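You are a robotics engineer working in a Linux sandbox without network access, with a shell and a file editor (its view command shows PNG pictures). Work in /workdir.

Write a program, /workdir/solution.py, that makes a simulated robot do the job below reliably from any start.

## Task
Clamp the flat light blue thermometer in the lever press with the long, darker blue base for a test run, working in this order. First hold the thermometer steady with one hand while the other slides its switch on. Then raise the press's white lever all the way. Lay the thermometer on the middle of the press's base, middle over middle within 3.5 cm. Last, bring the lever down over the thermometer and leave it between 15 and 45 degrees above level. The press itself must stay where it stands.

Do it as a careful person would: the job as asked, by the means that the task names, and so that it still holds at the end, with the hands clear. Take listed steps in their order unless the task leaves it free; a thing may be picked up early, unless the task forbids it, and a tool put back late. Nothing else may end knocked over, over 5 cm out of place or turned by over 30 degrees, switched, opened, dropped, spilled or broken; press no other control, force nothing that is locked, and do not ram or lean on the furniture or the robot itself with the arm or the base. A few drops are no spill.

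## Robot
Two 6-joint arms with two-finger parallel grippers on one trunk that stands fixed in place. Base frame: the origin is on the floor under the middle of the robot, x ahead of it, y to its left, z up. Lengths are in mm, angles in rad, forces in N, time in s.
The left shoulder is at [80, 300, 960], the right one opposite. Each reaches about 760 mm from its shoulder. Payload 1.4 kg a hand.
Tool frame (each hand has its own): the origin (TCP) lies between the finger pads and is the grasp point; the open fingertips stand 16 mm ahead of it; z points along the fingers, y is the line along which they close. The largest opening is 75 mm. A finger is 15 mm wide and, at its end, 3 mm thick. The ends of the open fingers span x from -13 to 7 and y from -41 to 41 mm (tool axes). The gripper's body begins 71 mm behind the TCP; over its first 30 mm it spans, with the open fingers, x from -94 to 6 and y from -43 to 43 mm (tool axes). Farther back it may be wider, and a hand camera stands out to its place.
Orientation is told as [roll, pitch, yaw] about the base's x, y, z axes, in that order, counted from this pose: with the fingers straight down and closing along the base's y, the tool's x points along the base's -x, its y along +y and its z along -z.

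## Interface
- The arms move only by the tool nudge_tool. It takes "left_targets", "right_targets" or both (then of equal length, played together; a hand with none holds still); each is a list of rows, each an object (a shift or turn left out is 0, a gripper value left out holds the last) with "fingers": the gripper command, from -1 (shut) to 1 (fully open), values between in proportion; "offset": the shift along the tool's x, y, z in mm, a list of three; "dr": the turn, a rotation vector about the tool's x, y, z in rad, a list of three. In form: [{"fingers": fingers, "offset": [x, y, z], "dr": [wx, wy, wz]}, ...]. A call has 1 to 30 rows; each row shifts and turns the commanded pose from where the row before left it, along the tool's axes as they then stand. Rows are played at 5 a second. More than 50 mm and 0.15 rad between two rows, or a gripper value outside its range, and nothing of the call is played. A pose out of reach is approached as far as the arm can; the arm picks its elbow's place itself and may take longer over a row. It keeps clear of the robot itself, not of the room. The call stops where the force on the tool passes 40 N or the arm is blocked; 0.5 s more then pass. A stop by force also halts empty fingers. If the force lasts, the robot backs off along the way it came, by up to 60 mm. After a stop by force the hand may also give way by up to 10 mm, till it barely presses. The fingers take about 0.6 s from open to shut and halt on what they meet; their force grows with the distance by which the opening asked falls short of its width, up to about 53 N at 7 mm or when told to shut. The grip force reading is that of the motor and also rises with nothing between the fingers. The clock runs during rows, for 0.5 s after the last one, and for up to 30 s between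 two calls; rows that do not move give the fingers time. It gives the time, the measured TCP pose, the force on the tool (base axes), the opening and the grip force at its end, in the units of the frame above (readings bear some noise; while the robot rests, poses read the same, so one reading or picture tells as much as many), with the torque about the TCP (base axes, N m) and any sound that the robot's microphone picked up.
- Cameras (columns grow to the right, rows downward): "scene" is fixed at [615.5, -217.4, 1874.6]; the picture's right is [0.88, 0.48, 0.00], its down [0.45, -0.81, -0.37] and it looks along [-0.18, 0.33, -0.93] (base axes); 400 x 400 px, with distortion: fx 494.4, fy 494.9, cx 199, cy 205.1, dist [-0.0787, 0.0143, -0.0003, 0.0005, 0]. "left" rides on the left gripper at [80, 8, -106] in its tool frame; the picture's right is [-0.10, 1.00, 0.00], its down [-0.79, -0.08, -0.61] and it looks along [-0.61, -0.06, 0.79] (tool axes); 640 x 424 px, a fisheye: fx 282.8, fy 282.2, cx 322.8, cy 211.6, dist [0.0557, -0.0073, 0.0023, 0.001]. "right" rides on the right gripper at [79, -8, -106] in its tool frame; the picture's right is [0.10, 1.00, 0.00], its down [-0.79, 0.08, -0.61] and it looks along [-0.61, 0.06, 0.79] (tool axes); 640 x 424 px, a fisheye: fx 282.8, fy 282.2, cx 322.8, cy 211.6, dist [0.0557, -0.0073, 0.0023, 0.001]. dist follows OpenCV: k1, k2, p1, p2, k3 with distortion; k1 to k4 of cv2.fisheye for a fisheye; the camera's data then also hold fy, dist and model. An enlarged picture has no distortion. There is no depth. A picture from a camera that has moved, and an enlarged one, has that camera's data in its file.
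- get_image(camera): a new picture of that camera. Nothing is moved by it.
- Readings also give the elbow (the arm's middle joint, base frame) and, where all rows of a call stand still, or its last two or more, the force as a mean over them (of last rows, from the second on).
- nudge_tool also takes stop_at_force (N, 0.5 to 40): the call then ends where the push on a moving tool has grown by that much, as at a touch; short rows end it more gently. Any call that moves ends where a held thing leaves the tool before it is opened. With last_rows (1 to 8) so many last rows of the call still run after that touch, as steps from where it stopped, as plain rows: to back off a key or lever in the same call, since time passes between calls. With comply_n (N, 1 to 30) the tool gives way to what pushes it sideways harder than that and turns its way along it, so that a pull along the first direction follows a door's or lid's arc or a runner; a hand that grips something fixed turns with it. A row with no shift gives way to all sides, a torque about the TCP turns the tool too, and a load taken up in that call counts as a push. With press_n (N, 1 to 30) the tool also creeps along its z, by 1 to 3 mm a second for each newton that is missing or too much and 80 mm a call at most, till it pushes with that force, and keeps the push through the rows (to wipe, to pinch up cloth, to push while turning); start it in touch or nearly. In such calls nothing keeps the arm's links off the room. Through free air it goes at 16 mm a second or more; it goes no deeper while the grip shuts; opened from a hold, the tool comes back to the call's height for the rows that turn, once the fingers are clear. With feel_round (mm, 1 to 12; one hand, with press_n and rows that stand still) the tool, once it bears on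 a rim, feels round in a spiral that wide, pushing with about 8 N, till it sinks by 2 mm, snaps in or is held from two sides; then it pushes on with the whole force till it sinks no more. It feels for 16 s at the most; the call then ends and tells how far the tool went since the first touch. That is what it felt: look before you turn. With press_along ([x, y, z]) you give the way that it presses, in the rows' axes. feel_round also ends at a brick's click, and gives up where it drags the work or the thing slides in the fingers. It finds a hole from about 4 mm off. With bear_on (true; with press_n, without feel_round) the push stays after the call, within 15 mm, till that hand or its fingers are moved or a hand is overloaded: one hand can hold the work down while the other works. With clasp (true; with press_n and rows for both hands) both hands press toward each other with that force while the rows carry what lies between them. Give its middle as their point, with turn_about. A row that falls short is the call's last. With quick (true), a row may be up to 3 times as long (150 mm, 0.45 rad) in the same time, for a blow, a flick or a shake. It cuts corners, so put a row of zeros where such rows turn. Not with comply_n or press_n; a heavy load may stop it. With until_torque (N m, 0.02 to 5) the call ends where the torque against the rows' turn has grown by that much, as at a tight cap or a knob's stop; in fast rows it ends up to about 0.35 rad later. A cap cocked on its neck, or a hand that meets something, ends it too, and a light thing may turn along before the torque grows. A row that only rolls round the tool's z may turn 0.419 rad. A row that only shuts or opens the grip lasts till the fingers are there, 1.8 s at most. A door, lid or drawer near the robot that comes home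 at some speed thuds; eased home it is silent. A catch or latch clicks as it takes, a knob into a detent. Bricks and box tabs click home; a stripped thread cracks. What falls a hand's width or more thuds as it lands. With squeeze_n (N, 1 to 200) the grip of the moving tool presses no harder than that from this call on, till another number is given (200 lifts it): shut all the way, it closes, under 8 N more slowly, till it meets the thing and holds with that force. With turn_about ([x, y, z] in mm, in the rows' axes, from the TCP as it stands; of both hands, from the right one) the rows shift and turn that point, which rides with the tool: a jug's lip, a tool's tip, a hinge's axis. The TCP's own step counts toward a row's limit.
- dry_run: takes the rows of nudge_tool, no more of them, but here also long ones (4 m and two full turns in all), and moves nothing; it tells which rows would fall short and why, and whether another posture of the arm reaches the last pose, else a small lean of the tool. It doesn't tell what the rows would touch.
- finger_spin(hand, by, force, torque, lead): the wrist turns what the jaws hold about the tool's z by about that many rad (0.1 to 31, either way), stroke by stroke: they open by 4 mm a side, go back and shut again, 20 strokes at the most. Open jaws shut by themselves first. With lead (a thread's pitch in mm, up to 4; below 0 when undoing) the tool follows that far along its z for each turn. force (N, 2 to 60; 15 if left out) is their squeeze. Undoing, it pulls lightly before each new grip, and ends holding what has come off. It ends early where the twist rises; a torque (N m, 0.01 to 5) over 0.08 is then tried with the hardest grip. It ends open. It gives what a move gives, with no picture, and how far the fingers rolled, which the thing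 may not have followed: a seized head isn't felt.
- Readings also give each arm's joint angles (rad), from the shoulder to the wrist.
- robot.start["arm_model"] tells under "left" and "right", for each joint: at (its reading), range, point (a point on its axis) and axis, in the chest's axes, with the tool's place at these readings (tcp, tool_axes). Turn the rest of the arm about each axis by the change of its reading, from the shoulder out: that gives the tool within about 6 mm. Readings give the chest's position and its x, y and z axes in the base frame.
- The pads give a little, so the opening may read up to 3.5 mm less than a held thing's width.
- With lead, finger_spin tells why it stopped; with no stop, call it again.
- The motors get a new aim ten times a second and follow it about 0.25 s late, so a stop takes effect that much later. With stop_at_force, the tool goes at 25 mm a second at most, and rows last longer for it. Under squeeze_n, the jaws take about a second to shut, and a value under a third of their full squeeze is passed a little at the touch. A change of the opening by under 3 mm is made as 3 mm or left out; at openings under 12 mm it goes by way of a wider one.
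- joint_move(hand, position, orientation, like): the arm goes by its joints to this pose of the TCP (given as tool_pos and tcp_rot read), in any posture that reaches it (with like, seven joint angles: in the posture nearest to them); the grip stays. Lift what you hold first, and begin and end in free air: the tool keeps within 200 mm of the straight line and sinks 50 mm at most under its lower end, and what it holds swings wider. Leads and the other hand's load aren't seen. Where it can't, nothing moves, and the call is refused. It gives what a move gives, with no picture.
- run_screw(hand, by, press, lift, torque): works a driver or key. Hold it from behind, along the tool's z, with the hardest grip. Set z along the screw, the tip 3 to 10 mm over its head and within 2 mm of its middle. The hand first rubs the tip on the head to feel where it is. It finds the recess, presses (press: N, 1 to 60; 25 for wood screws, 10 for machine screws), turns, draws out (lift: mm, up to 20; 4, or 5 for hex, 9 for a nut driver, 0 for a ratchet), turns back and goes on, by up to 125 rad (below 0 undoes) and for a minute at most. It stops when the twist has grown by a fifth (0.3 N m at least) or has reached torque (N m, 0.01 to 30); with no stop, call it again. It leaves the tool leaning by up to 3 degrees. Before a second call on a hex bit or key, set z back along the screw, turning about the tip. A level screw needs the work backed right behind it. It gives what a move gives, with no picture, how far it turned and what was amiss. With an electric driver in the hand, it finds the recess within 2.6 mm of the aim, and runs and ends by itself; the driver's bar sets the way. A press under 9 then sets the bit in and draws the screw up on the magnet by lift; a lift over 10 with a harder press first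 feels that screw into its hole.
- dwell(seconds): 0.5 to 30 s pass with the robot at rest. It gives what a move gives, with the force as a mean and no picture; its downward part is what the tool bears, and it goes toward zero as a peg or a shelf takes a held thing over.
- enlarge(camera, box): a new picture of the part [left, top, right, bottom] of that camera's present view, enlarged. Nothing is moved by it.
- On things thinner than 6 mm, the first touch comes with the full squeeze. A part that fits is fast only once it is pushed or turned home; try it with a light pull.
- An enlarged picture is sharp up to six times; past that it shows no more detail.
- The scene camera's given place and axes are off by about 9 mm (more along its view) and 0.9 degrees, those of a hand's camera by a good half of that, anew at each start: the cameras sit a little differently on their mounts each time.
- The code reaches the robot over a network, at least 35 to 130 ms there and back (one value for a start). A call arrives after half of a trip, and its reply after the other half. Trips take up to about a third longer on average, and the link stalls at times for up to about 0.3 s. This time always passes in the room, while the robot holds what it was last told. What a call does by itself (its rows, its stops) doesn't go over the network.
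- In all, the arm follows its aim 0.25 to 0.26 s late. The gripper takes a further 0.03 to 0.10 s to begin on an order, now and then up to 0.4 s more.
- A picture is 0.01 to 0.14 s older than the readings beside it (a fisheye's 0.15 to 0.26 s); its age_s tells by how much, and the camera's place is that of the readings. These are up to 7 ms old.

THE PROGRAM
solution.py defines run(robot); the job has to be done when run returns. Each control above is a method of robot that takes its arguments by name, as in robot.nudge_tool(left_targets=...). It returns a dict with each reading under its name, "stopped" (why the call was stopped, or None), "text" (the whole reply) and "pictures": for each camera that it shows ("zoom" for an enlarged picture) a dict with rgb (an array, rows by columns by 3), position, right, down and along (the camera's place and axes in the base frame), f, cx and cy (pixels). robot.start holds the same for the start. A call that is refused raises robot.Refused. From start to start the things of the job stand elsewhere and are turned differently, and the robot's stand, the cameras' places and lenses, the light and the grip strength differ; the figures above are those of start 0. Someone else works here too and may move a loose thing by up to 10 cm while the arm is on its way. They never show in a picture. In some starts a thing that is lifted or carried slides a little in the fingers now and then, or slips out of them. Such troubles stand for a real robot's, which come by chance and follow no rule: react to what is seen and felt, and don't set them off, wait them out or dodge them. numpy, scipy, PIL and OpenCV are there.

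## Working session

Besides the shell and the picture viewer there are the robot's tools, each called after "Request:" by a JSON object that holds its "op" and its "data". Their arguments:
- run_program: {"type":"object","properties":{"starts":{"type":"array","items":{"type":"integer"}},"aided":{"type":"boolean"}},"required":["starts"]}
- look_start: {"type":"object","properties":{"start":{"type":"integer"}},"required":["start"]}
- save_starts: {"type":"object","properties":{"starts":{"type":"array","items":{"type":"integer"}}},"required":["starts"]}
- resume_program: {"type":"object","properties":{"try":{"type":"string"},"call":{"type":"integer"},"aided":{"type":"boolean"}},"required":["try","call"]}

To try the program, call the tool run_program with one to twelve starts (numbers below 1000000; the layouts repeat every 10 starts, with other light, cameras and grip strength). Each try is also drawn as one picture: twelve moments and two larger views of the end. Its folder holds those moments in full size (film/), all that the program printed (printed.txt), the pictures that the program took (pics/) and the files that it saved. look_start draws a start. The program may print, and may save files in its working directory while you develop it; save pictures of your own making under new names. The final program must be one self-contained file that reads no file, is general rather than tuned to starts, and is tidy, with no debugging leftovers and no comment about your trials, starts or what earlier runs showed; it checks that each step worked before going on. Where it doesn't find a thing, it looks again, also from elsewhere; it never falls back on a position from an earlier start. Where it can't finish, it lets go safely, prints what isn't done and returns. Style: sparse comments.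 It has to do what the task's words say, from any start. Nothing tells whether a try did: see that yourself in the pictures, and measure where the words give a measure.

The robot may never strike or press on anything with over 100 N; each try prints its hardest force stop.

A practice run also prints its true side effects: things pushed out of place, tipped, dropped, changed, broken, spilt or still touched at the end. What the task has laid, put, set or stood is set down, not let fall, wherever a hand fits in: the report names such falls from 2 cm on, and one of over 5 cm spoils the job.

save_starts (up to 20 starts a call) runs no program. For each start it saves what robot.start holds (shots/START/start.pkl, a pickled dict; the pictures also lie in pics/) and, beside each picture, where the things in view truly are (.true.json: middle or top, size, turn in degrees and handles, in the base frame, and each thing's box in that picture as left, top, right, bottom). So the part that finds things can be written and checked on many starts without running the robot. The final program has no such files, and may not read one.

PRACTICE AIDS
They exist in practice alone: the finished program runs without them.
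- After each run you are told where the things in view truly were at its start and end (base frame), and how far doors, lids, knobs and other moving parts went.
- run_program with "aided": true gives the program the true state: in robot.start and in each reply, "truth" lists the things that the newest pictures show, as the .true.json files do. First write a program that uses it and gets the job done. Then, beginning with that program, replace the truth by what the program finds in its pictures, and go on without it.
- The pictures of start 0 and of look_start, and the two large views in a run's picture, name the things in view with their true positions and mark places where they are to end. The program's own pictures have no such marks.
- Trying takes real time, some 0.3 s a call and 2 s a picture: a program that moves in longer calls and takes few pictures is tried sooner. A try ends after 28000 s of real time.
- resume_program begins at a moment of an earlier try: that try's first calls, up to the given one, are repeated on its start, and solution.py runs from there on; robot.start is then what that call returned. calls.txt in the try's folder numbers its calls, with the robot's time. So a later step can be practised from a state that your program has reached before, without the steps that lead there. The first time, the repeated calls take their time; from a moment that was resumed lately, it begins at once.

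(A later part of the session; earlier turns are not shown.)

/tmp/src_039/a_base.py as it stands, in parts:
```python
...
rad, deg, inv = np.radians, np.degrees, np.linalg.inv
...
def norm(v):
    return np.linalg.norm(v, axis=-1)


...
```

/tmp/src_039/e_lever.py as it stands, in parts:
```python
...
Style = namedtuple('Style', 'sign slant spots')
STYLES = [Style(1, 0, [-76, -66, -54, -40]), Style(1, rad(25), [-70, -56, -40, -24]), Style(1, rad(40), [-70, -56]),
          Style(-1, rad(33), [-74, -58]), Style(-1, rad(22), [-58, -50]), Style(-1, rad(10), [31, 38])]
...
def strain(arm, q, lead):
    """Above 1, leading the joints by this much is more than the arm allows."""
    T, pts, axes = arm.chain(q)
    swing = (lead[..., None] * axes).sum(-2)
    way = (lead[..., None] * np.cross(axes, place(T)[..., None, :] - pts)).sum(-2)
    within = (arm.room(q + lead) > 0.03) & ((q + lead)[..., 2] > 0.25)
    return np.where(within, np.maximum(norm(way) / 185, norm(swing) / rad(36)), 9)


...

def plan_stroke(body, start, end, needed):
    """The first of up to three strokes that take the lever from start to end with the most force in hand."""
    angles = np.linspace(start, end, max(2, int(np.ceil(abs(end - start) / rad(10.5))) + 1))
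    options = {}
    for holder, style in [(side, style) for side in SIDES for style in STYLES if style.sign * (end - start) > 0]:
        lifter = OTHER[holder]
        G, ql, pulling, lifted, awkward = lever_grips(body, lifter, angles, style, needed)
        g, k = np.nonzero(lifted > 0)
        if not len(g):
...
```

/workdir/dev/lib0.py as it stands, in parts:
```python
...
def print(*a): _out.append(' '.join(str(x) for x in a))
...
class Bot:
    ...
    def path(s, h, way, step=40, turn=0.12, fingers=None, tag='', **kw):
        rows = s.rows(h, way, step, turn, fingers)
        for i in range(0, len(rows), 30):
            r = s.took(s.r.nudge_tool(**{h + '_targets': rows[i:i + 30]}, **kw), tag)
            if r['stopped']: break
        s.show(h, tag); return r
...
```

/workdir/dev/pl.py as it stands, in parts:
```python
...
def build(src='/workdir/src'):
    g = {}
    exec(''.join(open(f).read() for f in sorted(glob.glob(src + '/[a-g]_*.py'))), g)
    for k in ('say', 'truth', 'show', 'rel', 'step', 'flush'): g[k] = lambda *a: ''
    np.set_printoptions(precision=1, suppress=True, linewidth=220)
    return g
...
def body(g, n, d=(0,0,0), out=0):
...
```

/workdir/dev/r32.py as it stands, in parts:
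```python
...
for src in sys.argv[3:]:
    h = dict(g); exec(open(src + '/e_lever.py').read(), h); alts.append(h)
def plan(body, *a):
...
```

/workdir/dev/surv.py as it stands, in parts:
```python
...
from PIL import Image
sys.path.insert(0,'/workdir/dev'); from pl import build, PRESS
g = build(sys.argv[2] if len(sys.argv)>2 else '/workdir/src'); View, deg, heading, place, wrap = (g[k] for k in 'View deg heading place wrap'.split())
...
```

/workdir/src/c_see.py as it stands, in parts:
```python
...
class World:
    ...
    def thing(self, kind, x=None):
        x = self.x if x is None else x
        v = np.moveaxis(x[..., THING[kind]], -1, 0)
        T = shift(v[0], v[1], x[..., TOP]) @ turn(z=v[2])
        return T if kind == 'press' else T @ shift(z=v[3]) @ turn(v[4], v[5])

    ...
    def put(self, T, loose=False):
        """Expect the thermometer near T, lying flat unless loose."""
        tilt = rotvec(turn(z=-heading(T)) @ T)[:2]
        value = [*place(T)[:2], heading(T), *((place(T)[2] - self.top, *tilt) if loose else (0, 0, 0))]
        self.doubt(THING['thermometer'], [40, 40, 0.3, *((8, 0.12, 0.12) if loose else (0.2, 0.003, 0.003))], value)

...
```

```bash
cd /workdir && rm -rf /tmp/src_040 && cp -r src /tmp/src_040 && python - <<'E'
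import sys; sys.path.insert(0,'/workdir/dev'); from sub import sub
sub('e_lever.py', "norm(way) / 185", "norm(way) / 230")
E
cat > dev/cmp.py <<'E'
import sys; sys.path.insert(0,'/workdir/dev'); from pl import *
g=build(sys.argv[1]); rad=np.radians
for n in range(10):
    j=body(g,n,out=80); w=j.world
    for a,b in ((0,80),(80,32)):
        if a: 
            T=w.thing('press')@g['shift'](-14,0,14)@g['turn'](z=rad(90)); w.put(T,True); w.x[34]=rad(80)
        t=time.time(); g['plan_stroke'](j,rad(a),rad(b),float(sys.argv[2])); print(n,a,g['plan_stroke'].info,'%.0fs'%(time.time()-t))
E
export OMP_NUM_THREADS=1; (python dev/cmp.py /tmp/src_040 22 > /tmp/c1.txt & python dev/cmp.py /workdir/src 22 > /tmp/c2.txt; wait); paste -d'\n' /tmp/c1.txt /tmp/c2.txt | cut -c1-160
```

```text
Still running in the background as job /tmp/bash_jobs.1000/c3680e35f62d (pid 14522).
```

```bash
cat /tmp/bash_jobs.1000/c3680e35f62d/stdout /tmp/bash_jobs.1000/c3680e35f62d/stderr
```

```text
0 0 [10r l27 h20 a3.5 s17 W21- sl25] [40r l20 h18 a4.8 s9 W21- sl40] [80l l17 h20 a2.7 s18 W26+ sl0] 44s
0 0 [10r l25 h24 a3.1 s13 W25- sl25] [40r l20 h24 a4.8 s20 W25- sl40] [80l l18 h20 a2.7 s18 W26+ sl0] 41s
0 80 [61r l17 h18 a2.4 s7 W19+ sl33] [51r l22 h30 a4.5 s19 W19+ sl33] [32r l23 h30 a3.5 s10 W20+ sl22] 12s
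0 80 [70r l19 h18 a1.6 s13 W20+ sl33] [32l l15 h16 a1.9 s25 W30- sl22] 12s
1 0 [30r l20 h12 a3.6 s14 W13- sl25] [50r l15 h10 a4.5 s32 W12- sl40] [80l l12 h22 a2.6 s24 W28+ sl0] 22s
1 0 [40r l18 h14 a7.6 s5 W15- sl40] [80l l13 h20 a1.7 s24 W28+ sl0] 22s
1 80 [51l l11 h14 a2.9 s39 W32- sl22] [32r l22 h30 a2.0 s32 W13- sl33] 8s
1 80 [61l l15 h14 a2.6 s35 W32- sl22] [32r l18 h20 a2.7 s21 W16- sl33] 9s
2 0 [30r l19 h16 a3.6 s6 W17- sl25] [80r l27 h14 a2.5 s13 W17+ sl0] 33s
2 0 [20r l21 h20 a3.6 s6 W20- sl25] [30r l25 h20 a3.5 s18 W21- sl25] [80r l27 h16 a2.5 s0 W20+ sl0] 33s
2 80 [61r l21 h18 a1.0 s50 W19+ sl33] [32r l24 h24 a1.4 s47 W20- sl33] 14s
2 80 [61r l21 h18 a1.0 s55 W22+ sl33] [32r l24 h26 a1.4 s33 W22- sl33] 14s
3 0 [10r l24 h20 a2.9 s16 W26- sl25] [40l l22 h22 a3.3 s20 W28+ sl0] [80r l21 h18 a4.2 s19 W23+ sl0] 49s
3 0 [40r l23 h22 a6.8 s5 W32- sl25] [80r l21 h18 a4.2 s19 W23+ sl0] 50s
3 80 [70l l27 h22 a1.2 s31 W25+ sl10] [51l l19 h26 a2.1 s16 W25+ sl10] [32l l25 h26 a2.6 s13 W22- sl22] 17s
3 80 [70l l29 h26 a1.2 s31 W28+ sl10] [51l l21 h28 a2.2 s23 W28+ sl10] [32l l23 h30 a2.4 s20 W29- sl33] 16s
4 0 [10r l27 h18 a2.5 s0 W18- sl25] [30r l24 h18 a3.3 s7 W18- sl40] [80l l22 h22 a2.6 s4 W28+ sl0] 48s
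4 0 [10r l27 h18 a2.5 s20 W22+ sl25] [30r l25 h20 a3.3 s4 W22- sl25] [80l l26 h22 a2.6 s4 W28+ sl0] 47s
4 80 [61l l25 h22 a3.3 s25 W28+ sl33] [32l l19 h22 a3.1 s22 W32- sl22] 17s
4 80 [61l l21 h22 a1.8 s25 W28+ sl33] [32l l21 h22 a1.7 s18 W32- sl22] 17s
5 0 [10l l12 h14 a3.8 s19 W18- sl25] [30r l20 h10 a2.1 s4 W18- sl0] [80r l25 h14 a2.9 s4 W17+ sl0] 30s
5 0 [10l l16 h14 a3.8 s19 W19- sl25] [30l l16 h16 a2.9 s15 W22+ sl0] [80r l27 h14 a2.9 s7 W20+ sl0] 29s
5 80 [51r l21 h18 a2.0 s12 W21+ sl33] [32r l21 h22 a1.1 s22 W19- sl22] 11s
5 80 [51r l21 h20 a2.0 s6 W24+ sl33] [32r l25 h28 a2.5 s11 W24- sl22] 12s
6 0 [30r l25 h24 a4.6 s8 W29- sl25] [50r l26 h20 a4.8 s16 W24+ sl0] [80r l21 h20 a2.1 s36 W26+ sl0] 53s
6 0 [40r l21 h22 a4.4 s18 W32- sl25] [80r l19 h18 a2.1 s18 W24+ sl0] 52s
6 80 [51l l23 h20 a4.8 s19 W21+ sl10] [32r l23 h30 a2.3 s19 W29- sl22] 17s
6 80 [61l l25 h22 a2.0 s11 W25+ sl10] [32r l22 h22 a2.3 s25 W32- sl22] 17s
7 0 [40r l23 h22 a5.6 s2 W31- sl25] [80r l19 h18 a2.7 s19 W24+ sl0] 64s
7 0 [40r l20 h22 a5.2 s19 W32- sl25] [80r l19 h18 a2.7 s19 W24+ sl0] 63s
7 80 [51l l19 h22 a3.5 s16 W25+ sl10] [32l l23 h30 a2.8 s26 W26- sl33] 21s
7 80 [51l l21 h26 a3.5 s16 W28+ sl10] [32l l25 h30 a2.8 s26 W27- sl33] 21s
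8 0 [20r l25 h22 a4.5 s1 W23- sl25] [50r l24 h16 a5.8 s4 W17+ sl0] [80r l19 h14 a2.3 s55 W17+ sl0] 36s
8 0 [50r l19 h18 a6.3 s1 W27- sl40] [70l l22 h18 a3.8 s3 W25+ sl0] [80l l28 h20 a3.3 s5 W28+ sl25] 35s
8 80 [70l l27 h20 a2.4 s13 W21+ sl10] [51l l19 h22 a3.2 s23 W21+ sl10] [32r l23 h26 a4.8 s14 W23- sl22] 10s
8 80 [70l l27 h22 a2.4 s13 W25+ sl10] [51l l23 h26 a3.2 s23 W25+ sl10] [32r l23 h30 a4.4 s24 W29- sl22] 10s
9 0 [10l l25 h20 a3.9 s23 W28- sl0] [40r l27 h20 a2.1 s10 W28- sl25] [80r l24 h20 a2.6 s23 W25+ sl0] 60s
9 0 [10l l25 h20 a3.9 s23 W28- sl0] [40r l27 h20 a2.1 s3 W30- sl25] [80r l24 h20 a2.4 s25 W25+ sl0] 58s
9 80 [51r l21 h22 a3.1 s23 W27+ sl33] [32r l29 h30 a1.6 s20 W26- sl22] 20s
9 80 [51r l21 h22 a3.1 s23 W28+ sl33] [32r l29 h30 a1.6 s24 W32- sl22] 21s
```

```bash
cd /workdir && python - <<'E'
import sys; sys.path.insert(0,'/workdir/dev'); from sub import sub
sub('e_lever.py', "Style(1, rad(40), [-70, -56])", "Style(1, rad(40), [-82, -70, -56])")
E
sh dev/mk.sh
```

```text
(no output)
```

Request:
{"op": "run_program", "data": {"starts": [331,201,221,332,335,265,341,343,344,347], "aided": true}}

```text
start 331: the program ran to its end; ended at 678 s after 382 calls; force stops 0; side effects: none; picture: runs/042_start331/film.png
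truly, at the start (base frame, mm): bath thermometer middle [540.0, -86.0, 891.0], turned -90.0 degrees; bath thermometer switch middle [505.0, -80.0, 907.0], slid to 0.0 (shut 0.0, open 13.0); pill crusher lever middle [574.0, 188.0, 926.0], turned to -0.0 degrees (shut 0.0, open 80.0); pill crusher middle [572.0, 193.0, 910.0], turned -64.0 degrees; brush cup middle [548.0, -480.0, 928.0], turned 0.0 degrees; powder brush middle [520.0, -600.0, 888.0], turned 0.0 degrees; press-on nail holder middle [678.0, 330.0, 894.0], turned -90.0 degrees; powder brush middle [520.0, -635.0, 888.0], turned 0.0 degrees; comb middle [683.0, -400.0, 883.0], turned -90.0 degrees; heated hair brush switch middle [698.0, -221.0, 916.0], slid to -0.0 (shut 0.0, open 13.0); heat mat middle [698.0, -130.0, 881.0], turned -90.0 degrees; press-on nail holder middle [733.0, 330.0, 894.0], turned -90.0 degrees; nail lamp start button middle [693.0, 465.0, 968.0], slid to -0.0 (shut 0.0, open 3.0); left vanity bench cupboard door middle [437.0, 430.0, 495.0], turned to 0.0 degrees (shut 0.0, open 94.0); heated hair brush middle [698.0, -130.0, 901.0], turned -90.0 degrees
truly, at the end (base frame, mm): bath thermometer middle [574.0, 207.0, 905.0], turned -82.0 degrees; bath thermometer switch middle [541.0, 195.0, 921.0], slid to 13.0 (shut 0.0, open 13.0); pill crusher lever middle [584.0, 179.0, 969.0], turned to 32.4 degrees (shut 0.0, open 80.0); pill crusher middle [577.0, 193.0, 910.0], turned -62.0 degrees; brush cup middle [548.0, -480.0, 928.0], turned 0.0 degrees; powder brush middle [520.0, -600.0, 888.0], turned 0.0 degrees; powder brush middle [520.0, -635.0, 888.0], turned 0.0 degrees; press-on nail holder middle [678.0, 330.0, 894.0], turned -90.0 degrees; nail lamp start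 button middle [693.0, 465.0, 968.0], slid to -0.0 (shut 0.0, open 3.0); comb middle [683.0, -400.0, 883.0], turned -90.0 degrees; heated hair brush switch middle [698.0, -221.0, 916.0], slid to -0.0 (shut 0.0, open 13.0); press-on nail holder middle [733.0, 330.0, 894.0], turned -90.0 degrees
truly, parts that move: bath thermometer switch slides from 0 (shut) to 13 (open) mm: 0 at the start, 0 to 13 on the way, 13 at the end; pill crusher lever turns from 0 (shut) to 80 (open) degrees: -0 at the start, -0 to 79.9 on the way, 32.4 at the end; heated hair brush switch slides from 0 (shut) to 13 (open) mm: -0 at the start, -0 to -0 on the way, -0 at the end; nail lamp start button slides from 0 (shut) to 3 (open) mm: -0 at the start, -0 to -0 on the way, -0 at the end; left vanity bench cupboard door turns from 0 (shut) to 94 (open) degrees: 0 at the start, 0 to 0 on the way, 0 at the end; powder compact lid turns from 0 (shut) to 125 (open) degrees: -0 at the start, -0 to -0 on the way, -0 at the end; make-up mirror switch slides from 0 (shut) to 13 (open) mm: 0 at the start, 0 to 0 on the way, 0 at the end; brush washer start button slides from 0 (shut) to 3 (open) mm: -0 at the start, -0 to -0 on the way, -0 at the end

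start 201: the program ran to its end; ended at 655 s after 367 calls; force stops 0; side effects: none; picture: runs/042_start201/film.png
truly, at the start (base frame, mm): bath thermometer middle [540.0, -86.0, 891.0], turned -90.0 degrees; bath thermometer switch middle [505.0, -80.0, 907.0], slid to 0.0 (shut 0.0, open 13.0); pill crusher lever middle [574.0, 188.0, 926.0], turned to -0.0 degrees (shut 0.0, open 80.0); pill crusher middle [572.0, 193.0, 910.0], turned -64.0 degrees; brush cup middle [548.0, -480.0, 928.0], turned 0.0 degrees; powder brush middle [520.0, -600.0, 888.0], turned 0.0 degrees; press-on nail holder middle [678.0, 330.0, 894.0], turned -90.0 degrees; powder brush middle [520.0, -635.0, 888.0], turned 0.0 degrees; comb middle [683.0, -400.0, 883.0], turned -90.0 degrees; heated hair brush switch middle [698.0, -221.0, 916.0], slid to -0.0 (shut 0.0, open 13.0); heat mat middle [698.0, -130.0, 881.0], turned -90.0 degrees; press-on nail holder middle [733.0, 330.0, 894.0], turned -90.0 degrees; nail lamp start button middle [693.0, 465.0, 968.0], slid to -0.0 (shut 0.0, open 3.0); left vanity bench cupboard door middle [437.0, 430.0, 495.0], turned to 0.0 degrees (shut 0.0, open 94.0); heated hair brush middle [698.0, -130.0, 901.0], turned -90.0 degrees
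truly, at the end (base frame, mm): bath thermometer middle [562.0, 203.0, 905.0], turned -62.0 degrees; bath thermometer switch middle [534.0, 181.0, 921.0], slid to 13.0 (shut 0.0, open 13.0); pill crusher lever middle [578.0, 178.0, 968.0], turned to 32.0 degrees (shut 0.0, open 80.0); pill crusher middle [571.0, 192.0, 910.0], turned -63.0 degrees; brush cup middle [548.0, -480.0, 928.0], turned 0.0 degrees; powder brush middle [520.0, -600.0, 888.0], turned 0.0 degrees; powder brush middle [520.0, -635.0, 888.0], turned 0.0 degrees; press-on nail holder middle [678.0, 330.0, 894.0], turned -90.0 degrees; nail lamp start button middle [693.0, 465.0, 968.0], slid to -0.0 (shut 0.0, open 3.0); comb middle [683.0, -400.0, 883.0], turned -90.0 degrees; heated hair brush switch middle [698.0, -221.0, 916.0], slid to -0.0 (shut 0.0, open 13.0); press-on nail holder middle [733.0, 330.0, 894.0], turned -90.0 degrees
truly, parts that move: bath thermometer switch slides from 0 (shut) to 13 (open) mm: 0 at the start, 0 to 13 on the way, 13 at the end; pill crusher lever turns from 0 (shut) to 80 (open) degrees: -0 at the start, -0 to 80 on the way, 32 at the end; heated hair brush switch slides from 0 (shut) to 13 (open) mm: -0 at the start, -0 to -0 on the way, -0 at the end; nail lamp start button slides from 0 (shut) to 3 (open) mm: -0 at the start, -0 to -0 on the way, -0 at the end; left vanity bench cupboard door turns from 0 (shut) to 94 (open) degrees: 0 at the start, 0 to 0 on the way, 0 at the end; powder compact lid turns from 0 (shut) to 125 (open) degrees: -0 at the start, -0 to -0 on the way, -0 at the end; make-up mirror switch slides from 0 (shut) to 13 (open) mm: 0 at the start, 0 to 0 on the way, 0 at the end; brush washer start button slides from 0 (shut)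 to 3 (open) mm: -0 at the start, -0 to -0 on the way, -0 at the end

start 221: the program ran to its end; ended at 667 s after 376 calls; force stops 0; side effects: none; picture: runs/042_start221/film.png
truly, at the start (base frame, mm): bath thermometer middle [540.0, -86.0, 891.0], turned -90.0 degrees; bath thermometer switch middle [505.0, -80.0, 907.0], slid to 0.0 (shut 0.0, open 13.0); pill crusher lever middle [574.0, 188.0, 926.0], turned to -0.0 degrees (shut 0.0, open 80.0); pill crusher middle [572.0, 193.0, 910.0], turned -64.0 degrees; brush cup middle [548.0, -480.0, 928.0], turned 0.0 degrees; powder brush middle [520.0, -600.0, 888.0], turned 0.0 degrees; press-on nail holder middle [678.0, 330.0, 894.0], turned -90.0 degrees; powder brush middle [520.0, -635.0, 888.0], turned 0.0 degrees; comb middle [683.0, -400.0, 883.0], turned -90.0 degrees; heated hair brush switch middle [698.0, -221.0, 916.0], slid to -0.0 (shut 0.0, open 13.0); heat mat middle [698.0, -130.0, 881.0], turned -90.0 degrees; press-on nail holder middle [733.0, 330.0, 894.0], turned -90.0 degrees; nail lamp start button middle [693.0, 465.0, 968.0], slid to -0.0 (shut 0.0, open 3.0); left vanity bench cupboard door middle [437.0, 430.0, 495.0], turned to 0.0 degrees (shut 0.0, open 94.0); heated hair brush middle [698.0, -130.0, 901.0], turned -90.0 degrees
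truly, at the end (base frame, mm): bath thermometer middle [574.0, 211.0, 905.0], turned -85.0 degrees; bath thermometer switch middle [540.0, 201.0, 921.0], slid to 13.0 (shut 0.0, open 13.0); pill crusher lever middle [582.0, 179.0, 969.0], turned to 32.2 degrees (shut 0.0, open 80.0); pill crusher middle [575.0, 193.0, 910.0], turned -62.0 degrees; brush cup middle [548.0, -480.0, 928.0], turned 0.0 degrees; powder brush middle [520.0, -600.0, 888.0], turned 0.0 degrees; powder brush middle [520.0, -635.0, 888.0], turned 0.0 degrees; press-on nail holder middle [678.0, 330.0, 894.0], turned -90.0 degrees; nail lamp start button middle [693.0, 465.0, 968.0], slid to -0.0 (shut 0.0, open 3.0); comb middle [683.0, -400.0, 883.0], turned -90.0 degrees; heated hair brush switch middle [698.0, -221.0, 916.0], slid to -0.0 (shut 0.0, open 13.0); press-on nail holder middle [733.0, 330.0, 894.0], turned -90.0 degrees
truly, parts that move: bath thermometer switch slides from 0 (shut) to 13 (open) mm: 0 at the start, 0 to 13 on the way, 13 at the end; pill crusher lever turns from 0 (shut) to 80 (open) degrees: -0 at the start, -0 to 80 on the way, 32.2 at the end; heated hair brush switch slides from 0 (shut) to 13 (open) mm: -0 at the start, -0 to -0 on the way, -0 at the end; nail lamp start button slides from 0 (shut) to 3 (open) mm: -0 at the start, -0 to -0 on the way, -0 at the end; left vanity bench cupboard door turns from 0 (shut) to 94 (open) degrees: 0 at the start, 0 to 0 on the way, 0 at the end; powder compact lid turns from 0 (shut) to 125 (open) degrees: -0 at the start, -0 to -0 on the way, -0 at the end; make-up mirror switch slides from 0 (shut) to 13 (open) mm: 0 at the start, 0 to 0 on the way, 0 at the end; brush washer start button slides from 0 (shut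) to 3 (open) mm: -0 at the start, -0 to -0 on the way, -0 at the end

start 332: the program ran to its end; ended at 575 s after 319 calls; force stops 0; side effects: none; picture: runs/042_start332/film.png
truly, at the start (base frame, mm): bath thermometer middle [473.0, -78.0, 891.0], turned -90.0 degrees; bath thermometer switch middle [438.0, -72.0, 907.0], slid to 0.0 (shut 0.0, open 13.0); pill crusher lever middle [485.0, 167.0, 926.0], turned to -0.0 degrees (shut 0.0, open 80.0); pill crusher middle [489.0, 163.0, 910.0], turned 134.0 degrees; brush cup middle [498.0, -480.0, 928.0], turned 0.0 degrees; press-on nail holder middle [628.0, 330.0, 894.0], turned -90.0 degrees; powder brush middle [470.0, -600.0, 888.0], turned 0.0 degrees; comb middle [633.0, -400.0, 883.0], turned -90.0 degrees; heated hair brush switch middle [648.0, -221.0, 916.0], slid to -0.0 (shut 0.0, open 13.0); powder brush middle [470.0, -635.0, 888.0], turned 0.0 degrees; press-on nail holder middle [683.0, 330.0, 894.0], turned -90.0 degrees; nail lamp start button middle [643.0, 465.0, 968.0], slid to -0.0 (shut 0.0, open 3.0); heat mat middle [648.0, -130.0, 881.0], turned -90.0 degrees; heated hair brush middle [648.0, -130.0, 901.0], turned -90.0 degrees; left vanity bench cupboard door middle [387.0, 430.0, 495.0], turned to 0.0 degrees (shut 0.0, open 94.0); nail lamp middle [673.0, 510.0, 922.0], turned -90.0 degrees
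truly, at the end (base frame, mm): bath thermometer middle [505.0, 152.0, 905.0], turned -67.0 degrees; bath thermometer switch middle [475.0, 132.0, 921.0], slid to 13.0 (shut 0.0, open 13.0); pill crusher lever middle [479.0, 176.0, 969.0], turned to 32.8 degrees (shut 0.0, open 80.0); pill crusher middle [490.0, 164.0, 910.0], turned 134.0 degrees; brush cup middle [498.0, -480.0, 928.0], turned 0.0 degrees; powder brush middle [470.0, -600.0, 888.0], turned 0.0 degrees; powder brush middle [470.0, -635.0, 888.0], turned 0.0 degrees; press-on nail holder middle [628.0, 330.0, 894.0], turned -90.0 degrees; nail lamp start button middle [643.0, 465.0, 968.0], slid to -0.0 (shut 0.0, open 3.0); comb middle [633.0, -400.0, 883.0], turned -90.0 degrees; press-on nail holder middle [683.0, 330.0, 894.0], turned -90.0 degrees; heated hair brush switch middle [648.0, -221.0, 916.0], slid to -0.0 (shut 0.0, open 13.0); nail lamp middle [673.0, 510.0, 922.0], turned -90.0 degrees; nail polish cap middle [646.0, 665.0, 936.0], turned -63.0 degrees; heat mat middle [648.0, -130.0, 881.0], turned -90.0 degrees
truly, parts that move: bath thermometer switch slides from 0 (shut) to 13 (open) mm: 0 at the start, 0 to 13 on the way, 13 at the end; pill crusher lever turns from 0 (shut) to 80 (open) degrees: -0 at the start, -0 to 79.7 on the way, 32.8 at the end; heated hair brush switch slides from 0 (shut) to 13 (open) mm: -0 at the start, -0 to -0 on the way, -0 at the end; nail lamp start button slides from 0 (shut) to 3 (open) mm: -0 at the start, -0 to -0 on the way, -0 at the end; left vanity bench cupboard door turns from 0 (shut) to 94 (open) degrees: 0 at the start, 0 to 0 on the way, 0 at the end; powder compact lid turns from 0 (shut) to 125 (open) degrees: -0 at the start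, -0 to -0 on the way, -0 at the end; make-up mirror switch slides from 0 (shut) to 13 (open) mm: 0 at the start, 0 to 0 on the way, 0 at the end; brush washer start button slides from 0 (shut) to 3 (open) mm: -0 at the start, -0 to -0 on the way, -0 at the end

start 335: the program ran to its end; ended at 752 s after 425 calls; force stops 0; side effects: none; picture: runs/042_start335/film.png
truly, at the start (base frame, mm): bath thermometer middle [545.0, -128.0, 891.0], turned -90.0 degrees; bath thermometer switch middle [510.0, -122.0, 907.0], slid to 0.0 (shut 0.0, open 13.0); pill crusher lever middle [541.0, 144.0, 926.0], turned to -0.0 degrees (shut 0.0, open 80.0); pill crusher middle [542.0, 139.0, 910.0], turned 104.0 degrees; brush cup middle [498.0, -480.0, 928.0], turned 0.0 degrees; press-on nail holder middle [628.0, 330.0, 894.0], turned -90.0 degrees; powder brush middle [470.0, -600.0, 888.0], turned 0.0 degrees; comb middle [633.0, -400.0, 883.0], turned -90.0 degrees; heated hair brush switch middle [648.0, -221.0, 916.0], slid to -0.0 (shut 0.0, open 13.0); powder brush middle [470.0, -635.0, 888.0], turned 0.0 degrees; press-on nail holder middle [683.0, 330.0, 894.0], turned -90.0 degrees; nail lamp start button middle [643.0, 465.0, 968.0], slid to -0.0 (shut 0.0, open 3.0); heat mat middle [648.0, -130.0, 881.0], turned -90.0 degrees; heated hair brush middle [648.0, -130.0, 901.0], turned -90.0 degrees; left vanity bench cupboard door middle [387.0, 430.0, 495.0], turned to 0.0 degrees (shut 0.0, open 94.0); nail lamp middle [673.0, 510.0, 922.0], turned -90.0 degrees
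truly, at the end (base frame, mm): bath thermometer middle [547.0, 126.0, 905.0], turned -67.0 degrees; bath thermometer switch middle [518.0, 106.0, 921.0], slid to 13.0 (shut 0.0, open 13.0); pill crusher lever middle [539.0, 162.0, 977.0], turned to 38.9 degrees (shut 0.0, open 80.0); pill crusher middle [543.0, 141.0, 910.0], turned 103.0 degrees; brush cup middle [498.0, -480.0, 928.0], turned 0.0 degrees; powder brush middle [470.0, -600.0, 888.0], turned 0.0 degrees; powder brush middle [470.0, -635.0, 888.0], turned 0.0 degrees; nail lamp start button middle [643.0, 465.0, 968.0], slid to -0.0 (shut 0.0, open 3.0); comb middle [633.0, -400.0, 883.0], turned -90.0 degrees; press-on nail holder middle [628.0, 330.0, 894.0], turned -90.0 degrees; heated hair brush switch middle [648.0, -221.0, 916.0], slid to -0.0 (shut 0.0, open 13.0); press-on nail holder middle [683.0, 330.0, 894.0], turned -90.0 degrees; nail lamp middle [673.0, 510.0, 922.0], turned -90.0 degrees; heat mat middle [648.0, -130.0, 881.0], turned -90.0 degrees; heated hair brush middle [648.0, -130.0, 901.0], turned -90.0 degrees
truly, parts that move: bath thermometer switch slides from 0 (shut) to 13 (open) mm: 0 at the start, 0 to 13 on the way, 13 at the end; pill crusher lever turns from 0 (shut) to 80 (open) degrees: -0 at the start, -0 to 80 on the way, 38.9 at the end; heated hair brush switch slides from 0 (shut) to 13 (open) mm: -0 at the start, -0 to -0 on the way, -0 at the end; nail lamp start button slides from 0 (shut) to 3 (open) mm: -0 at the start, -0 to -0 on the way, -0 at the end; left vanity bench cupboard door turns from 0 (shut) to 94 (open) degrees: 0 at the start, 0 to 0 on the way, 0 at the end; powder compact lid turns from 0 (shut) to 125 (open) degrees: -0 at the start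, -0 to -0 on the way, -0 at the end; make-up mirror switch slides from 0 (shut) to 13 (open) mm: 0 at the start, 0 to 0 on the way, 0 at the end; brush washer start button slides from 0 (shut) to 3 (open) mm: -0 at the start, -0 to -0 on the way, -0 at the end

start 265: the program ran to its end; ended at 817 s after 449 calls; force stops 0; side effects: none; picture: runs/042_start265/film.png
truly, at the start (base frame, mm): bath thermometer middle [545.0, -128.0, 891.0], turned -90.0 degrees; bath thermometer switch middle [510.0, -122.0, 907.0], slid to 0.0 (shut 0.0, open 13.0); pill crusher lever middle [541.0, 144.0, 926.0], turned to -0.0 degrees (shut 0.0, open 80.0); pill crusher middle [542.0, 139.0, 910.0], turned 104.0 degrees; brush cup middle [498.0, -480.0, 928.0], turned 0.0 degrees; press-on nail holder middle [628.0, 330.0, 894.0], turned -90.0 degrees; powder brush middle [470.0, -600.0, 888.0], turned 0.0 degrees; comb middle [633.0, -400.0, 883.0], turned -90.0 degrees; heated hair brush switch middle [648.0, -221.0, 916.0], slid to -0.0 (shut 0.0, open 13.0); powder brush middle [470.0, -635.0, 888.0], turned 0.0 degrees; press-on nail holder middle [683.0, 330.0, 894.0], turned -90.0 degrees; heat mat middle [648.0, -130.0, 881.0], turned -90.0 degrees; nail lamp start button middle [643.0, 465.0, 968.0], slid to -0.0 (shut 0.0, open 3.0); heated hair brush middle [648.0, -130.0, 901.0], turned -90.0 degrees; left vanity bench cupboard door middle [387.0, 430.0, 495.0], turned to 0.0 degrees (shut 0.0, open 94.0); nail lamp middle [673.0, 510.0, 922.0], turned -90.0 degrees
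truly, at the end (base frame, mm): bath thermometer middle [553.0, 133.0, 905.0], turned -69.0 degrees; bath thermometer switch middle [523.0, 114.0, 921.0], slid to 13.0 (shut 0.0, open 13.0); pill crusher lever middle [543.0, 161.0, 964.0], turned to 28.7 degrees (shut 0.0, open 80.0); pill crusher middle [546.0, 148.0, 910.0], turned 103.0 degrees; brush cup middle [498.0, -480.0, 928.0], turned 0.0 degrees; powder brush middle [470.0, -600.0, 888.0], turned 0.0 degrees; powder brush middle [470.0, -635.0, 888.0], turned 0.0 degrees; comb middle [633.0, -400.0, 883.0], turned -90.0 degrees; nail lamp start button middle [643.0, 465.0, 968.0], slid to -0.0 (shut 0.0, open 3.0); press-on nail holder middle [628.0, 330.0, 894.0], turned -90.0 degrees; heated hair brush switch middle [648.0, -221.0, 916.0], slid to -0.0 (shut 0.0, open 13.0); press-on nail holder middle [683.0, 330.0, 894.0], turned -90.0 degrees; nail lamp middle [673.0, 510.0, 922.0], turned -90.0 degrees; heat mat middle [648.0, -130.0, 881.0], turned -90.0 degrees; heated hair brush middle [648.0, -130.0, 901.0], turned -90.0 degrees
truly, parts that move: bath thermometer switch slides from 0 (shut) to 13 (open) mm: 0 at the start, 0 to 13 on the way, 13 at the end; pill crusher lever turns from 0 (shut) to 80 (open) degrees: -0 at the start, -0 to 80 on the way, 28.7 at the end; heated hair brush switch slides from 0 (shut) to 13 (open) mm: -0 at the start, -0 to -0 on the way, -0 at the end; nail lamp start button slides from 0 (shut) to 3 (open) mm: -0 at the start, -0 to -0 on the way, -0 at the end; left vanity bench cupboard door turns from 0 (shut) to 94 (open) degrees: 0 at the start, 0 to 0 on the way, 0 at the end; powder compact lid turns from 0 (shut) to 125 (open) degrees: -0 at the start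, -0 to -0 on the way, -0 at the end; make-up mirror switch slides from 0 (shut) to 13 (open) mm: 0 at the start, 0 to 0 on the way, 0 at the end; brush washer start button slides from 0 (shut) to 3 (open) mm: -0 at the start, -0 to -0 on the way, -0 at the end

start 341: the program ran to its end; ended at 722 s after 415 calls; force stops 0; side effects: none; picture: runs/042_start341/film.png
truly, at the start (base frame, mm): bath thermometer middle [540.0, -86.0, 891.0], turned -90.0 degrees; bath thermometer switch middle [505.0, -80.0, 907.0], slid to 0.0 (shut 0.0, open 13.0); pill crusher lever middle [574.0, 188.0, 926.0], turned to -0.0 degrees (shut 0.0, open 80.0); pill crusher middle [572.0, 193.0, 910.0], turned -64.0 degrees; brush cup middle [548.0, -480.0, 928.0], turned 0.0 degrees; powder brush middle [520.0, -600.0, 888.0], turned 0.0 degrees; press-on nail holder middle [678.0, 330.0, 894.0], turned -90.0 degrees; powder brush middle [520.0, -635.0, 888.0], turned 0.0 degrees; comb middle [683.0, -400.0, 883.0], turned -90.0 degrees; heated hair brush switch middle [698.0, -221.0, 916.0], slid to -0.0 (shut 0.0, open 13.0); press-on nail holder middle [733.0, 330.0, 894.0], turned -90.0 degrees; heat mat middle [698.0, -130.0, 881.0], turned -90.0 degrees; nail lamp start button middle [693.0, 465.0, 968.0], slid to -0.0 (shut 0.0, open 3.0); left vanity bench cupboard door middle [437.0, 430.0, 495.0], turned to 0.0 degrees (shut 0.0, open 94.0); heated hair brush middle [698.0, -130.0, 901.0], turned -90.0 degrees
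truly, at the end (base frame, mm): bath thermometer middle [573.0, 204.0, 905.0], turned -83.0 degrees; bath thermometer switch middle [539.0, 193.0, 921.0], slid to 13.0 (shut 0.0, open 13.0); pill crusher lever middle [583.0, 174.0, 969.0], turned to 32.4 degrees (shut 0.0, open 80.0); pill crusher middle [576.0, 189.0, 910.0], turned -64.0 degrees; brush cup middle [548.0, -480.0, 928.0], turned 0.0 degrees; powder brush middle [520.0, -600.0, 888.0], turned 0.0 degrees; powder brush middle [520.0, -635.0, 888.0], turned 0.0 degrees; press-on nail holder middle [678.0, 330.0, 894.0], turned -90.0 degrees; nail lamp start button middle [693.0, 465.0, 968.0], slid to -0.0 (shut 0.0, open 3.0); comb middle [683.0, -400.0, 883.0], turned -90.0 degrees; press-on nail holder middle [733.0, 330.0, 894.0], turned -90.0 degrees; heated hair brush switch middle [698.0, -221.0, 916.0], slid to -0.0 (shut 0.0, open 13.0)
truly, parts that move: bath thermometer switch slides from 0 (shut) to 13 (open) mm: 0 at the start, 0 to 13 on the way, 13 at the end; pill crusher lever turns from 0 (shut) to 80 (open) degrees: -0 at the start, -0 to 80 on the way, 32.4 at the end; heated hair brush switch slides from 0 (shut) to 13 (open) mm: -0 at the start, -0 to -0 on the way, -0 at the end; nail lamp start button slides from 0 (shut) to 3 (open) mm: -0 at the start, -0 to -0 on the way, -0 at the end; left vanity bench cupboard door turns from 0 (shut) to 94 (open) degrees: 0 at the start, 0 to 0 on the way, 0 at the end; powder compact lid turns from 0 (shut) to 125 (open) degrees: -0 at the start, -0 to -0 on the way, -0 at the end; make-up mirror switch slides from 0 (shut) to 13 (open) mm: 0 at the start, 0 to 0 on the way, 0 at the end; brush washer start button slides from 0 (shut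) to 3 (open) mm: -0 at the start, -0 to -0 on the way, -0 at the end

start 343: the program ran to its end; ended at 725 s after 369 calls; force stops 0; side effects: none; picture: runs/042_start343/film.png
truly, at the start (base frame, mm): bath thermometer middle [559.0, -109.0, 891.0], turned -90.0 degrees; bath thermometer switch middle [524.0, -103.0, 907.0], slid to 0.0 (shut 0.0, open 13.0); pill crusher lever middle [560.0, 37.0, 926.0], turned to -0.0 degrees (shut 0.0, open 80.0); pill crusher middle [555.0, 36.0, 910.0], turned 13.0 degrees; press-on nail holder middle [728.0, 230.0, 894.0], turned -90.0 degrees; brush cup middle [598.0, -580.0, 928.0], turned 0.0 degrees; heated hair brush switch middle [748.0, -321.0, 916.0], slid to -0.0 (shut 0.0, open 13.0); heat mat middle [748.0, -230.0, 881.0], turned -90.0 degrees; nail lamp start button middle [743.0, 365.0, 968.0], slid to -0.0 (shut 0.0, open 3.0); heated hair brush middle [748.0, -230.0, 901.0], turned -90.0 degrees; press-on nail holder middle [783.0, 230.0, 894.0], turned -90.0 degrees; comb middle [733.0, -500.0, 883.0], turned -90.0 degrees; left vanity bench cupboard door middle [487.0, 330.0, 495.0], turned to 0.0 degrees (shut 0.0, open 94.0); nail lamp middle [773.0, 410.0, 922.0], turned -90.0 degrees; powder brush middle [570.0, -700.0, 888.0], turned 0.0 degrees; right vanity bench cupboard door middle [487.0, -130.0, 495.0], turned to 0.0 degrees (shut 0.0, open 94.0)
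truly, at the end (base frame, mm): bath thermometer middle [543.0, 31.0, 905.0], turned -148.0 degrees; bath thermometer switch middle [519.0, 57.0, 921.0], slid to 13.0 (shut 0.0, open 13.0); pill crusher lever middle [570.0, 41.0, 968.0], turned to 31.6 degrees (shut 0.0, open 80.0); pill crusher middle [555.0, 38.0, 910.0], turned 12.0 degrees; brush cup middle [598.0, -580.0, 928.0], turned 0.0 degrees; nail lamp start button middle [743.0, 365.0, 968.0], slid to -0.0 (shut 0.0, open 3.0); heated hair brush switch middle [748.0, -321.0, 916.0], slid to -0.0 (shut 0.0, open 13.0); press-on nail holder middle [728.0, 230.0, 894.0], turned -90.0 degrees; powder brush middle [570.0, -700.0, 888.0], turned 0.0 degrees; comb middle [733.0, -500.0, 883.0], turned -90.0 degrees; nail lamp middle [773.0, 410.0, 922.0], turned -90.0 degrees; nail polish cap middle [746.0, 565.0, 936.0], turned -63.0 degrees; nail polish bottle middle [746.0, 565.0, 905.0], turned -63.0 degrees; heat mat middle [748.0, -230.0, 881.0], turned -90.0 degrees; heated hair brush middle [748.0, -230.0, 901.0], turned -90.0 degrees; powder brush middle [570.0, -735.0, 888.0], turned 0.0 degrees
truly, parts that move: bath thermometer switch slides from 0 (shut) to 13 (open) mm: 0 at the start, 0 to 13 on the way, 13 at the end; pill crusher lever turns from 0 (shut) to 80 (open) degrees: -0 at the start, -0 to 80 on the way, 31.6 at the end; heated hair brush switch slides from 0 (shut) to 13 (open) mm: -0 at the start, -0 to -0 on the way, -0 at the end; nail lamp start button slides from 0 (shut) to 3 (open) mm: -0 at the start, -0 to -0 on the way, -0 at the end; left vanity bench cupboard door turns from 0 (shut) to 94 (open) degrees: 0 at the start, 0 to 0 on the way, 0 at the end; right vanity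 bench cupboard door turns from 0 (shut) to 94 (open) degrees: 0 at the start, 0 to 0 on the way, 0 at the end; powder compact lid turns from 0 (shut) to 125 (open) degrees: -0 at the start, -0 to -0 on the way, -0 at the end; make-up mirror switch slides from 0 (shut) to 13 (open) mm: 0 at the start, 0 to 0 on the way, 0 at the end

start 344: the program ran to its end; ended at 610 s after 334 calls; force stops 0; side effects: none; picture: runs/042_start344/film.png
truly, at the start (base frame, mm): bath thermometer middle [505.0, -115.0, 891.0], turned -90.0 degrees; bath thermometer switch middle [470.0, -109.0, 907.0], slid to 0.0 (shut 0.0, open 13.0); pill crusher lever middle [490.0, 35.0, 926.0], turned to -0.0 degrees (shut 0.0, open 80.0); pill crusher middle [488.0, 40.0, 910.0], turned -72.0 degrees; brush cup middle [498.0, -480.0, 928.0], turned 0.0 degrees; press-on nail holder middle [628.0, 330.0, 894.0], turned -90.0 degrees; powder brush middle [470.0, -600.0, 888.0], turned 0.0 degrees; comb middle [633.0, -400.0, 883.0], turned -90.0 degrees; heated hair brush switch middle [648.0, -221.0, 916.0], slid to -0.0 (shut 0.0, open 13.0); powder brush middle [470.0, -635.0, 888.0], turned 0.0 degrees; press-on nail holder middle [683.0, 330.0, 894.0], turned -90.0 degrees; nail lamp start button middle [643.0, 465.0, 968.0], slid to -0.0 (shut 0.0, open 3.0); heat mat middle [648.0, -130.0, 881.0], turned -90.0 degrees; heated hair brush middle [648.0, -130.0, 901.0], turned -90.0 degrees; left vanity bench cupboard door middle [387.0, 430.0, 495.0], turned to 0.0 degrees (shut 0.0, open 94.0); nail lamp middle [673.0, 510.0, 922.0], turned -90.0 degrees
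truly, at the end (base frame, mm): bath thermometer middle [489.0, 56.0, 905.0], turned 96.0 degrees; bath thermometer switch middle [523.0, 67.0, 921.0], slid to 13.0 (shut 0.0, open 13.0); pill crusher lever middle [493.0, 26.0, 968.0], turned to 31.9 degrees (shut 0.0, open 80.0); pill crusher middle [488.0, 40.0, 910.0], turned -72.0 degrees; brush cup middle [498.0, -480.0, 928.0], turned 0.0 degrees; powder brush middle [470.0, -600.0, 888.0], turned 0.0 degrees; powder brush middle [470.0, -635.0, 888.0], turned 0.0 degrees; press-on nail holder middle [628.0, 330.0, 894.0], turned -90.0 degrees; nail lamp start button middle [643.0, 465.0, 968.0], slid to -0.0 (shut 0.0, open 3.0); comb middle [633.0, -400.0, 883.0], turned -90.0 degrees; press-on nail holder middle [683.0, 330.0, 894.0], turned -90.0 degrees; heated hair brush switch middle [648.0, -221.0, 916.0], slid to -0.0 (shut 0.0, open 13.0); nail lamp middle [673.0, 510.0, 922.0], turned -90.0 degrees
truly, parts that move: bath thermometer switch slides from 0 (shut) to 13 (open) mm: 0 at the start, 0 to 13 on the way, 13 at the end; pill crusher lever turns from 0 (shut) to 80 (open) degrees: -0 at the start, -0 to 80 on the way, 31.9 at the end; heated hair brush switch slides from 0 (shut) to 13 (open) mm: -0 at the start, -0 to -0 on the way, -0 at the end; nail lamp start button slides from 0 (shut) to 3 (open) mm: -0 at the start, -0 to -0 on the way, -0 at the end; left vanity bench cupboard door turns from 0 (shut) to 94 (open) degrees: 0 at the start, 0 to 0 on the way, 0 at the end; powder compact lid turns from 0 (shut) to 125 (open) degrees: -0 at the start, -0 to -0 on the way, -0 at the end; brush washer start button slides from 0 (shut) to 3 (open) mm: -0 at the start, -0 to -0 on the way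, -0 at the end; felt bit turns from 0 (shut) to 360 (open) degrees: -0 at the start, -0 to -0 on the way, -0 at the end

start 347: the program ran to its end; ended at 512 s after 275 calls; force stops 0; side effects: none; picture: runs/042_start347/film.png
truly, at the start (base frame, mm): bath thermometer middle [545.0, -65.0, 891.0], turned -90.0 degrees; bath thermometer switch middle [510.0, -59.0, 907.0], slid to 0.0 (shut 0.0, open 13.0); pill crusher lever middle [519.0, 58.0, 926.0], turned to -0.0 degrees (shut 0.0, open 80.0); pill crusher middle [514.0, 56.0, 910.0], turned 22.0 degrees; brush cup middle [548.0, -530.0, 928.0], turned 0.0 degrees; press-on nail holder middle [678.0, 280.0, 894.0], turned -90.0 degrees; heated hair brush switch middle [698.0, -271.0, 916.0], slid to -0.0 (shut 0.0, open 13.0); powder brush middle [520.0, -650.0, 888.0], turned 0.0 degrees; comb middle [683.0, -450.0, 883.0], turned -90.0 degrees; heat mat middle [698.0, -180.0, 881.0], turned -90.0 degrees; nail lamp start button middle [693.0, 415.0, 968.0], slid to -0.0 (shut 0.0, open 3.0); heated hair brush middle [698.0, -180.0, 901.0], turned -90.0 degrees; left vanity bench cupboard door middle [437.0, 380.0, 495.0], turned to 0.0 degrees (shut 0.0, open 94.0); powder brush middle [520.0, -685.0, 888.0], turned 0.0 degrees; press-on nail holder middle [733.0, 280.0, 894.0], turned -90.0 degrees
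truly, at the end (base frame, mm): bath thermometer middle [495.0, 51.0, 905.0], turned 171.0 degrees; bath thermometer switch middle [493.0, 87.0, 921.0], slid to 13.0 (shut 0.0, open 13.0); pill crusher lever middle [529.0, 62.0, 968.0], turned to 31.3 degrees (shut 0.0, open 80.0); pill crusher middle [515.0, 57.0, 910.0], turned 22.0 degrees; brush cup middle [548.0, -530.0, 928.0], turned 0.0 degrees; powder brush middle [520.0, -650.0, 888.0], turned 0.0 degrees; nail lamp start button middle [693.0, 415.0, 968.0], slid to -0.0 (shut 0.0, open 3.0); powder brush middle [520.0, -685.0, 888.0], turned 0.0 degrees; comb middle [683.0, -450.0, 883.0], turned -90.0 degrees; heated hair brush switch middle [698.0, -271.0, 916.0], slid to -0.0 (shut 0.0, open 13.0); press-on nail holder middle [678.0, 280.0, 894.0], turned -90.0 degrees; heat mat middle [698.0, -180.0, 881.0], turned -90.0 degrees; nail lamp middle [723.0, 460.0, 922.0], turned -90.0 degrees; heated hair brush middle [698.0, -180.0, 901.0], turned -90.0 degrees
truly, parts that move: bath thermometer switch slides from 0 (shut) to 13 (open) mm: 0 at the start, 0 to 13 on the way, 13 at the end; pill crusher lever turns from 0 (shut) to 80 (open) degrees: -0 at the start, -0 to 80 on the way, 31.3 at the end; heated hair brush switch slides from 0 (shut) to 13 (open) mm: -0 at the start, -0 to -0 on the way, -0 at the end; nail lamp start button slides from 0 (shut) to 3 (open) mm: -0 at the start, -0 to -0 on the way, -0 at the end; left vanity bench cupboard door turns from 0 (shut) to 94 (open) degrees: 0 at the start, 0 to 0 on the way, 0 at the end; powder compact lid turns from 0 (shut) to 125 (open) degrees: -0 at the start, -0 to -0 on the way, -0 at the end; felt bit turns from 0 (shut) to 360 (open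) degrees: -0 at the start, -0 to -0 on the way, -0 at the end; brush washer start button slides from 0 (shut) to 3 (open) mm: -0 at the start, -0 to -0 on the way, -0 at the end
```

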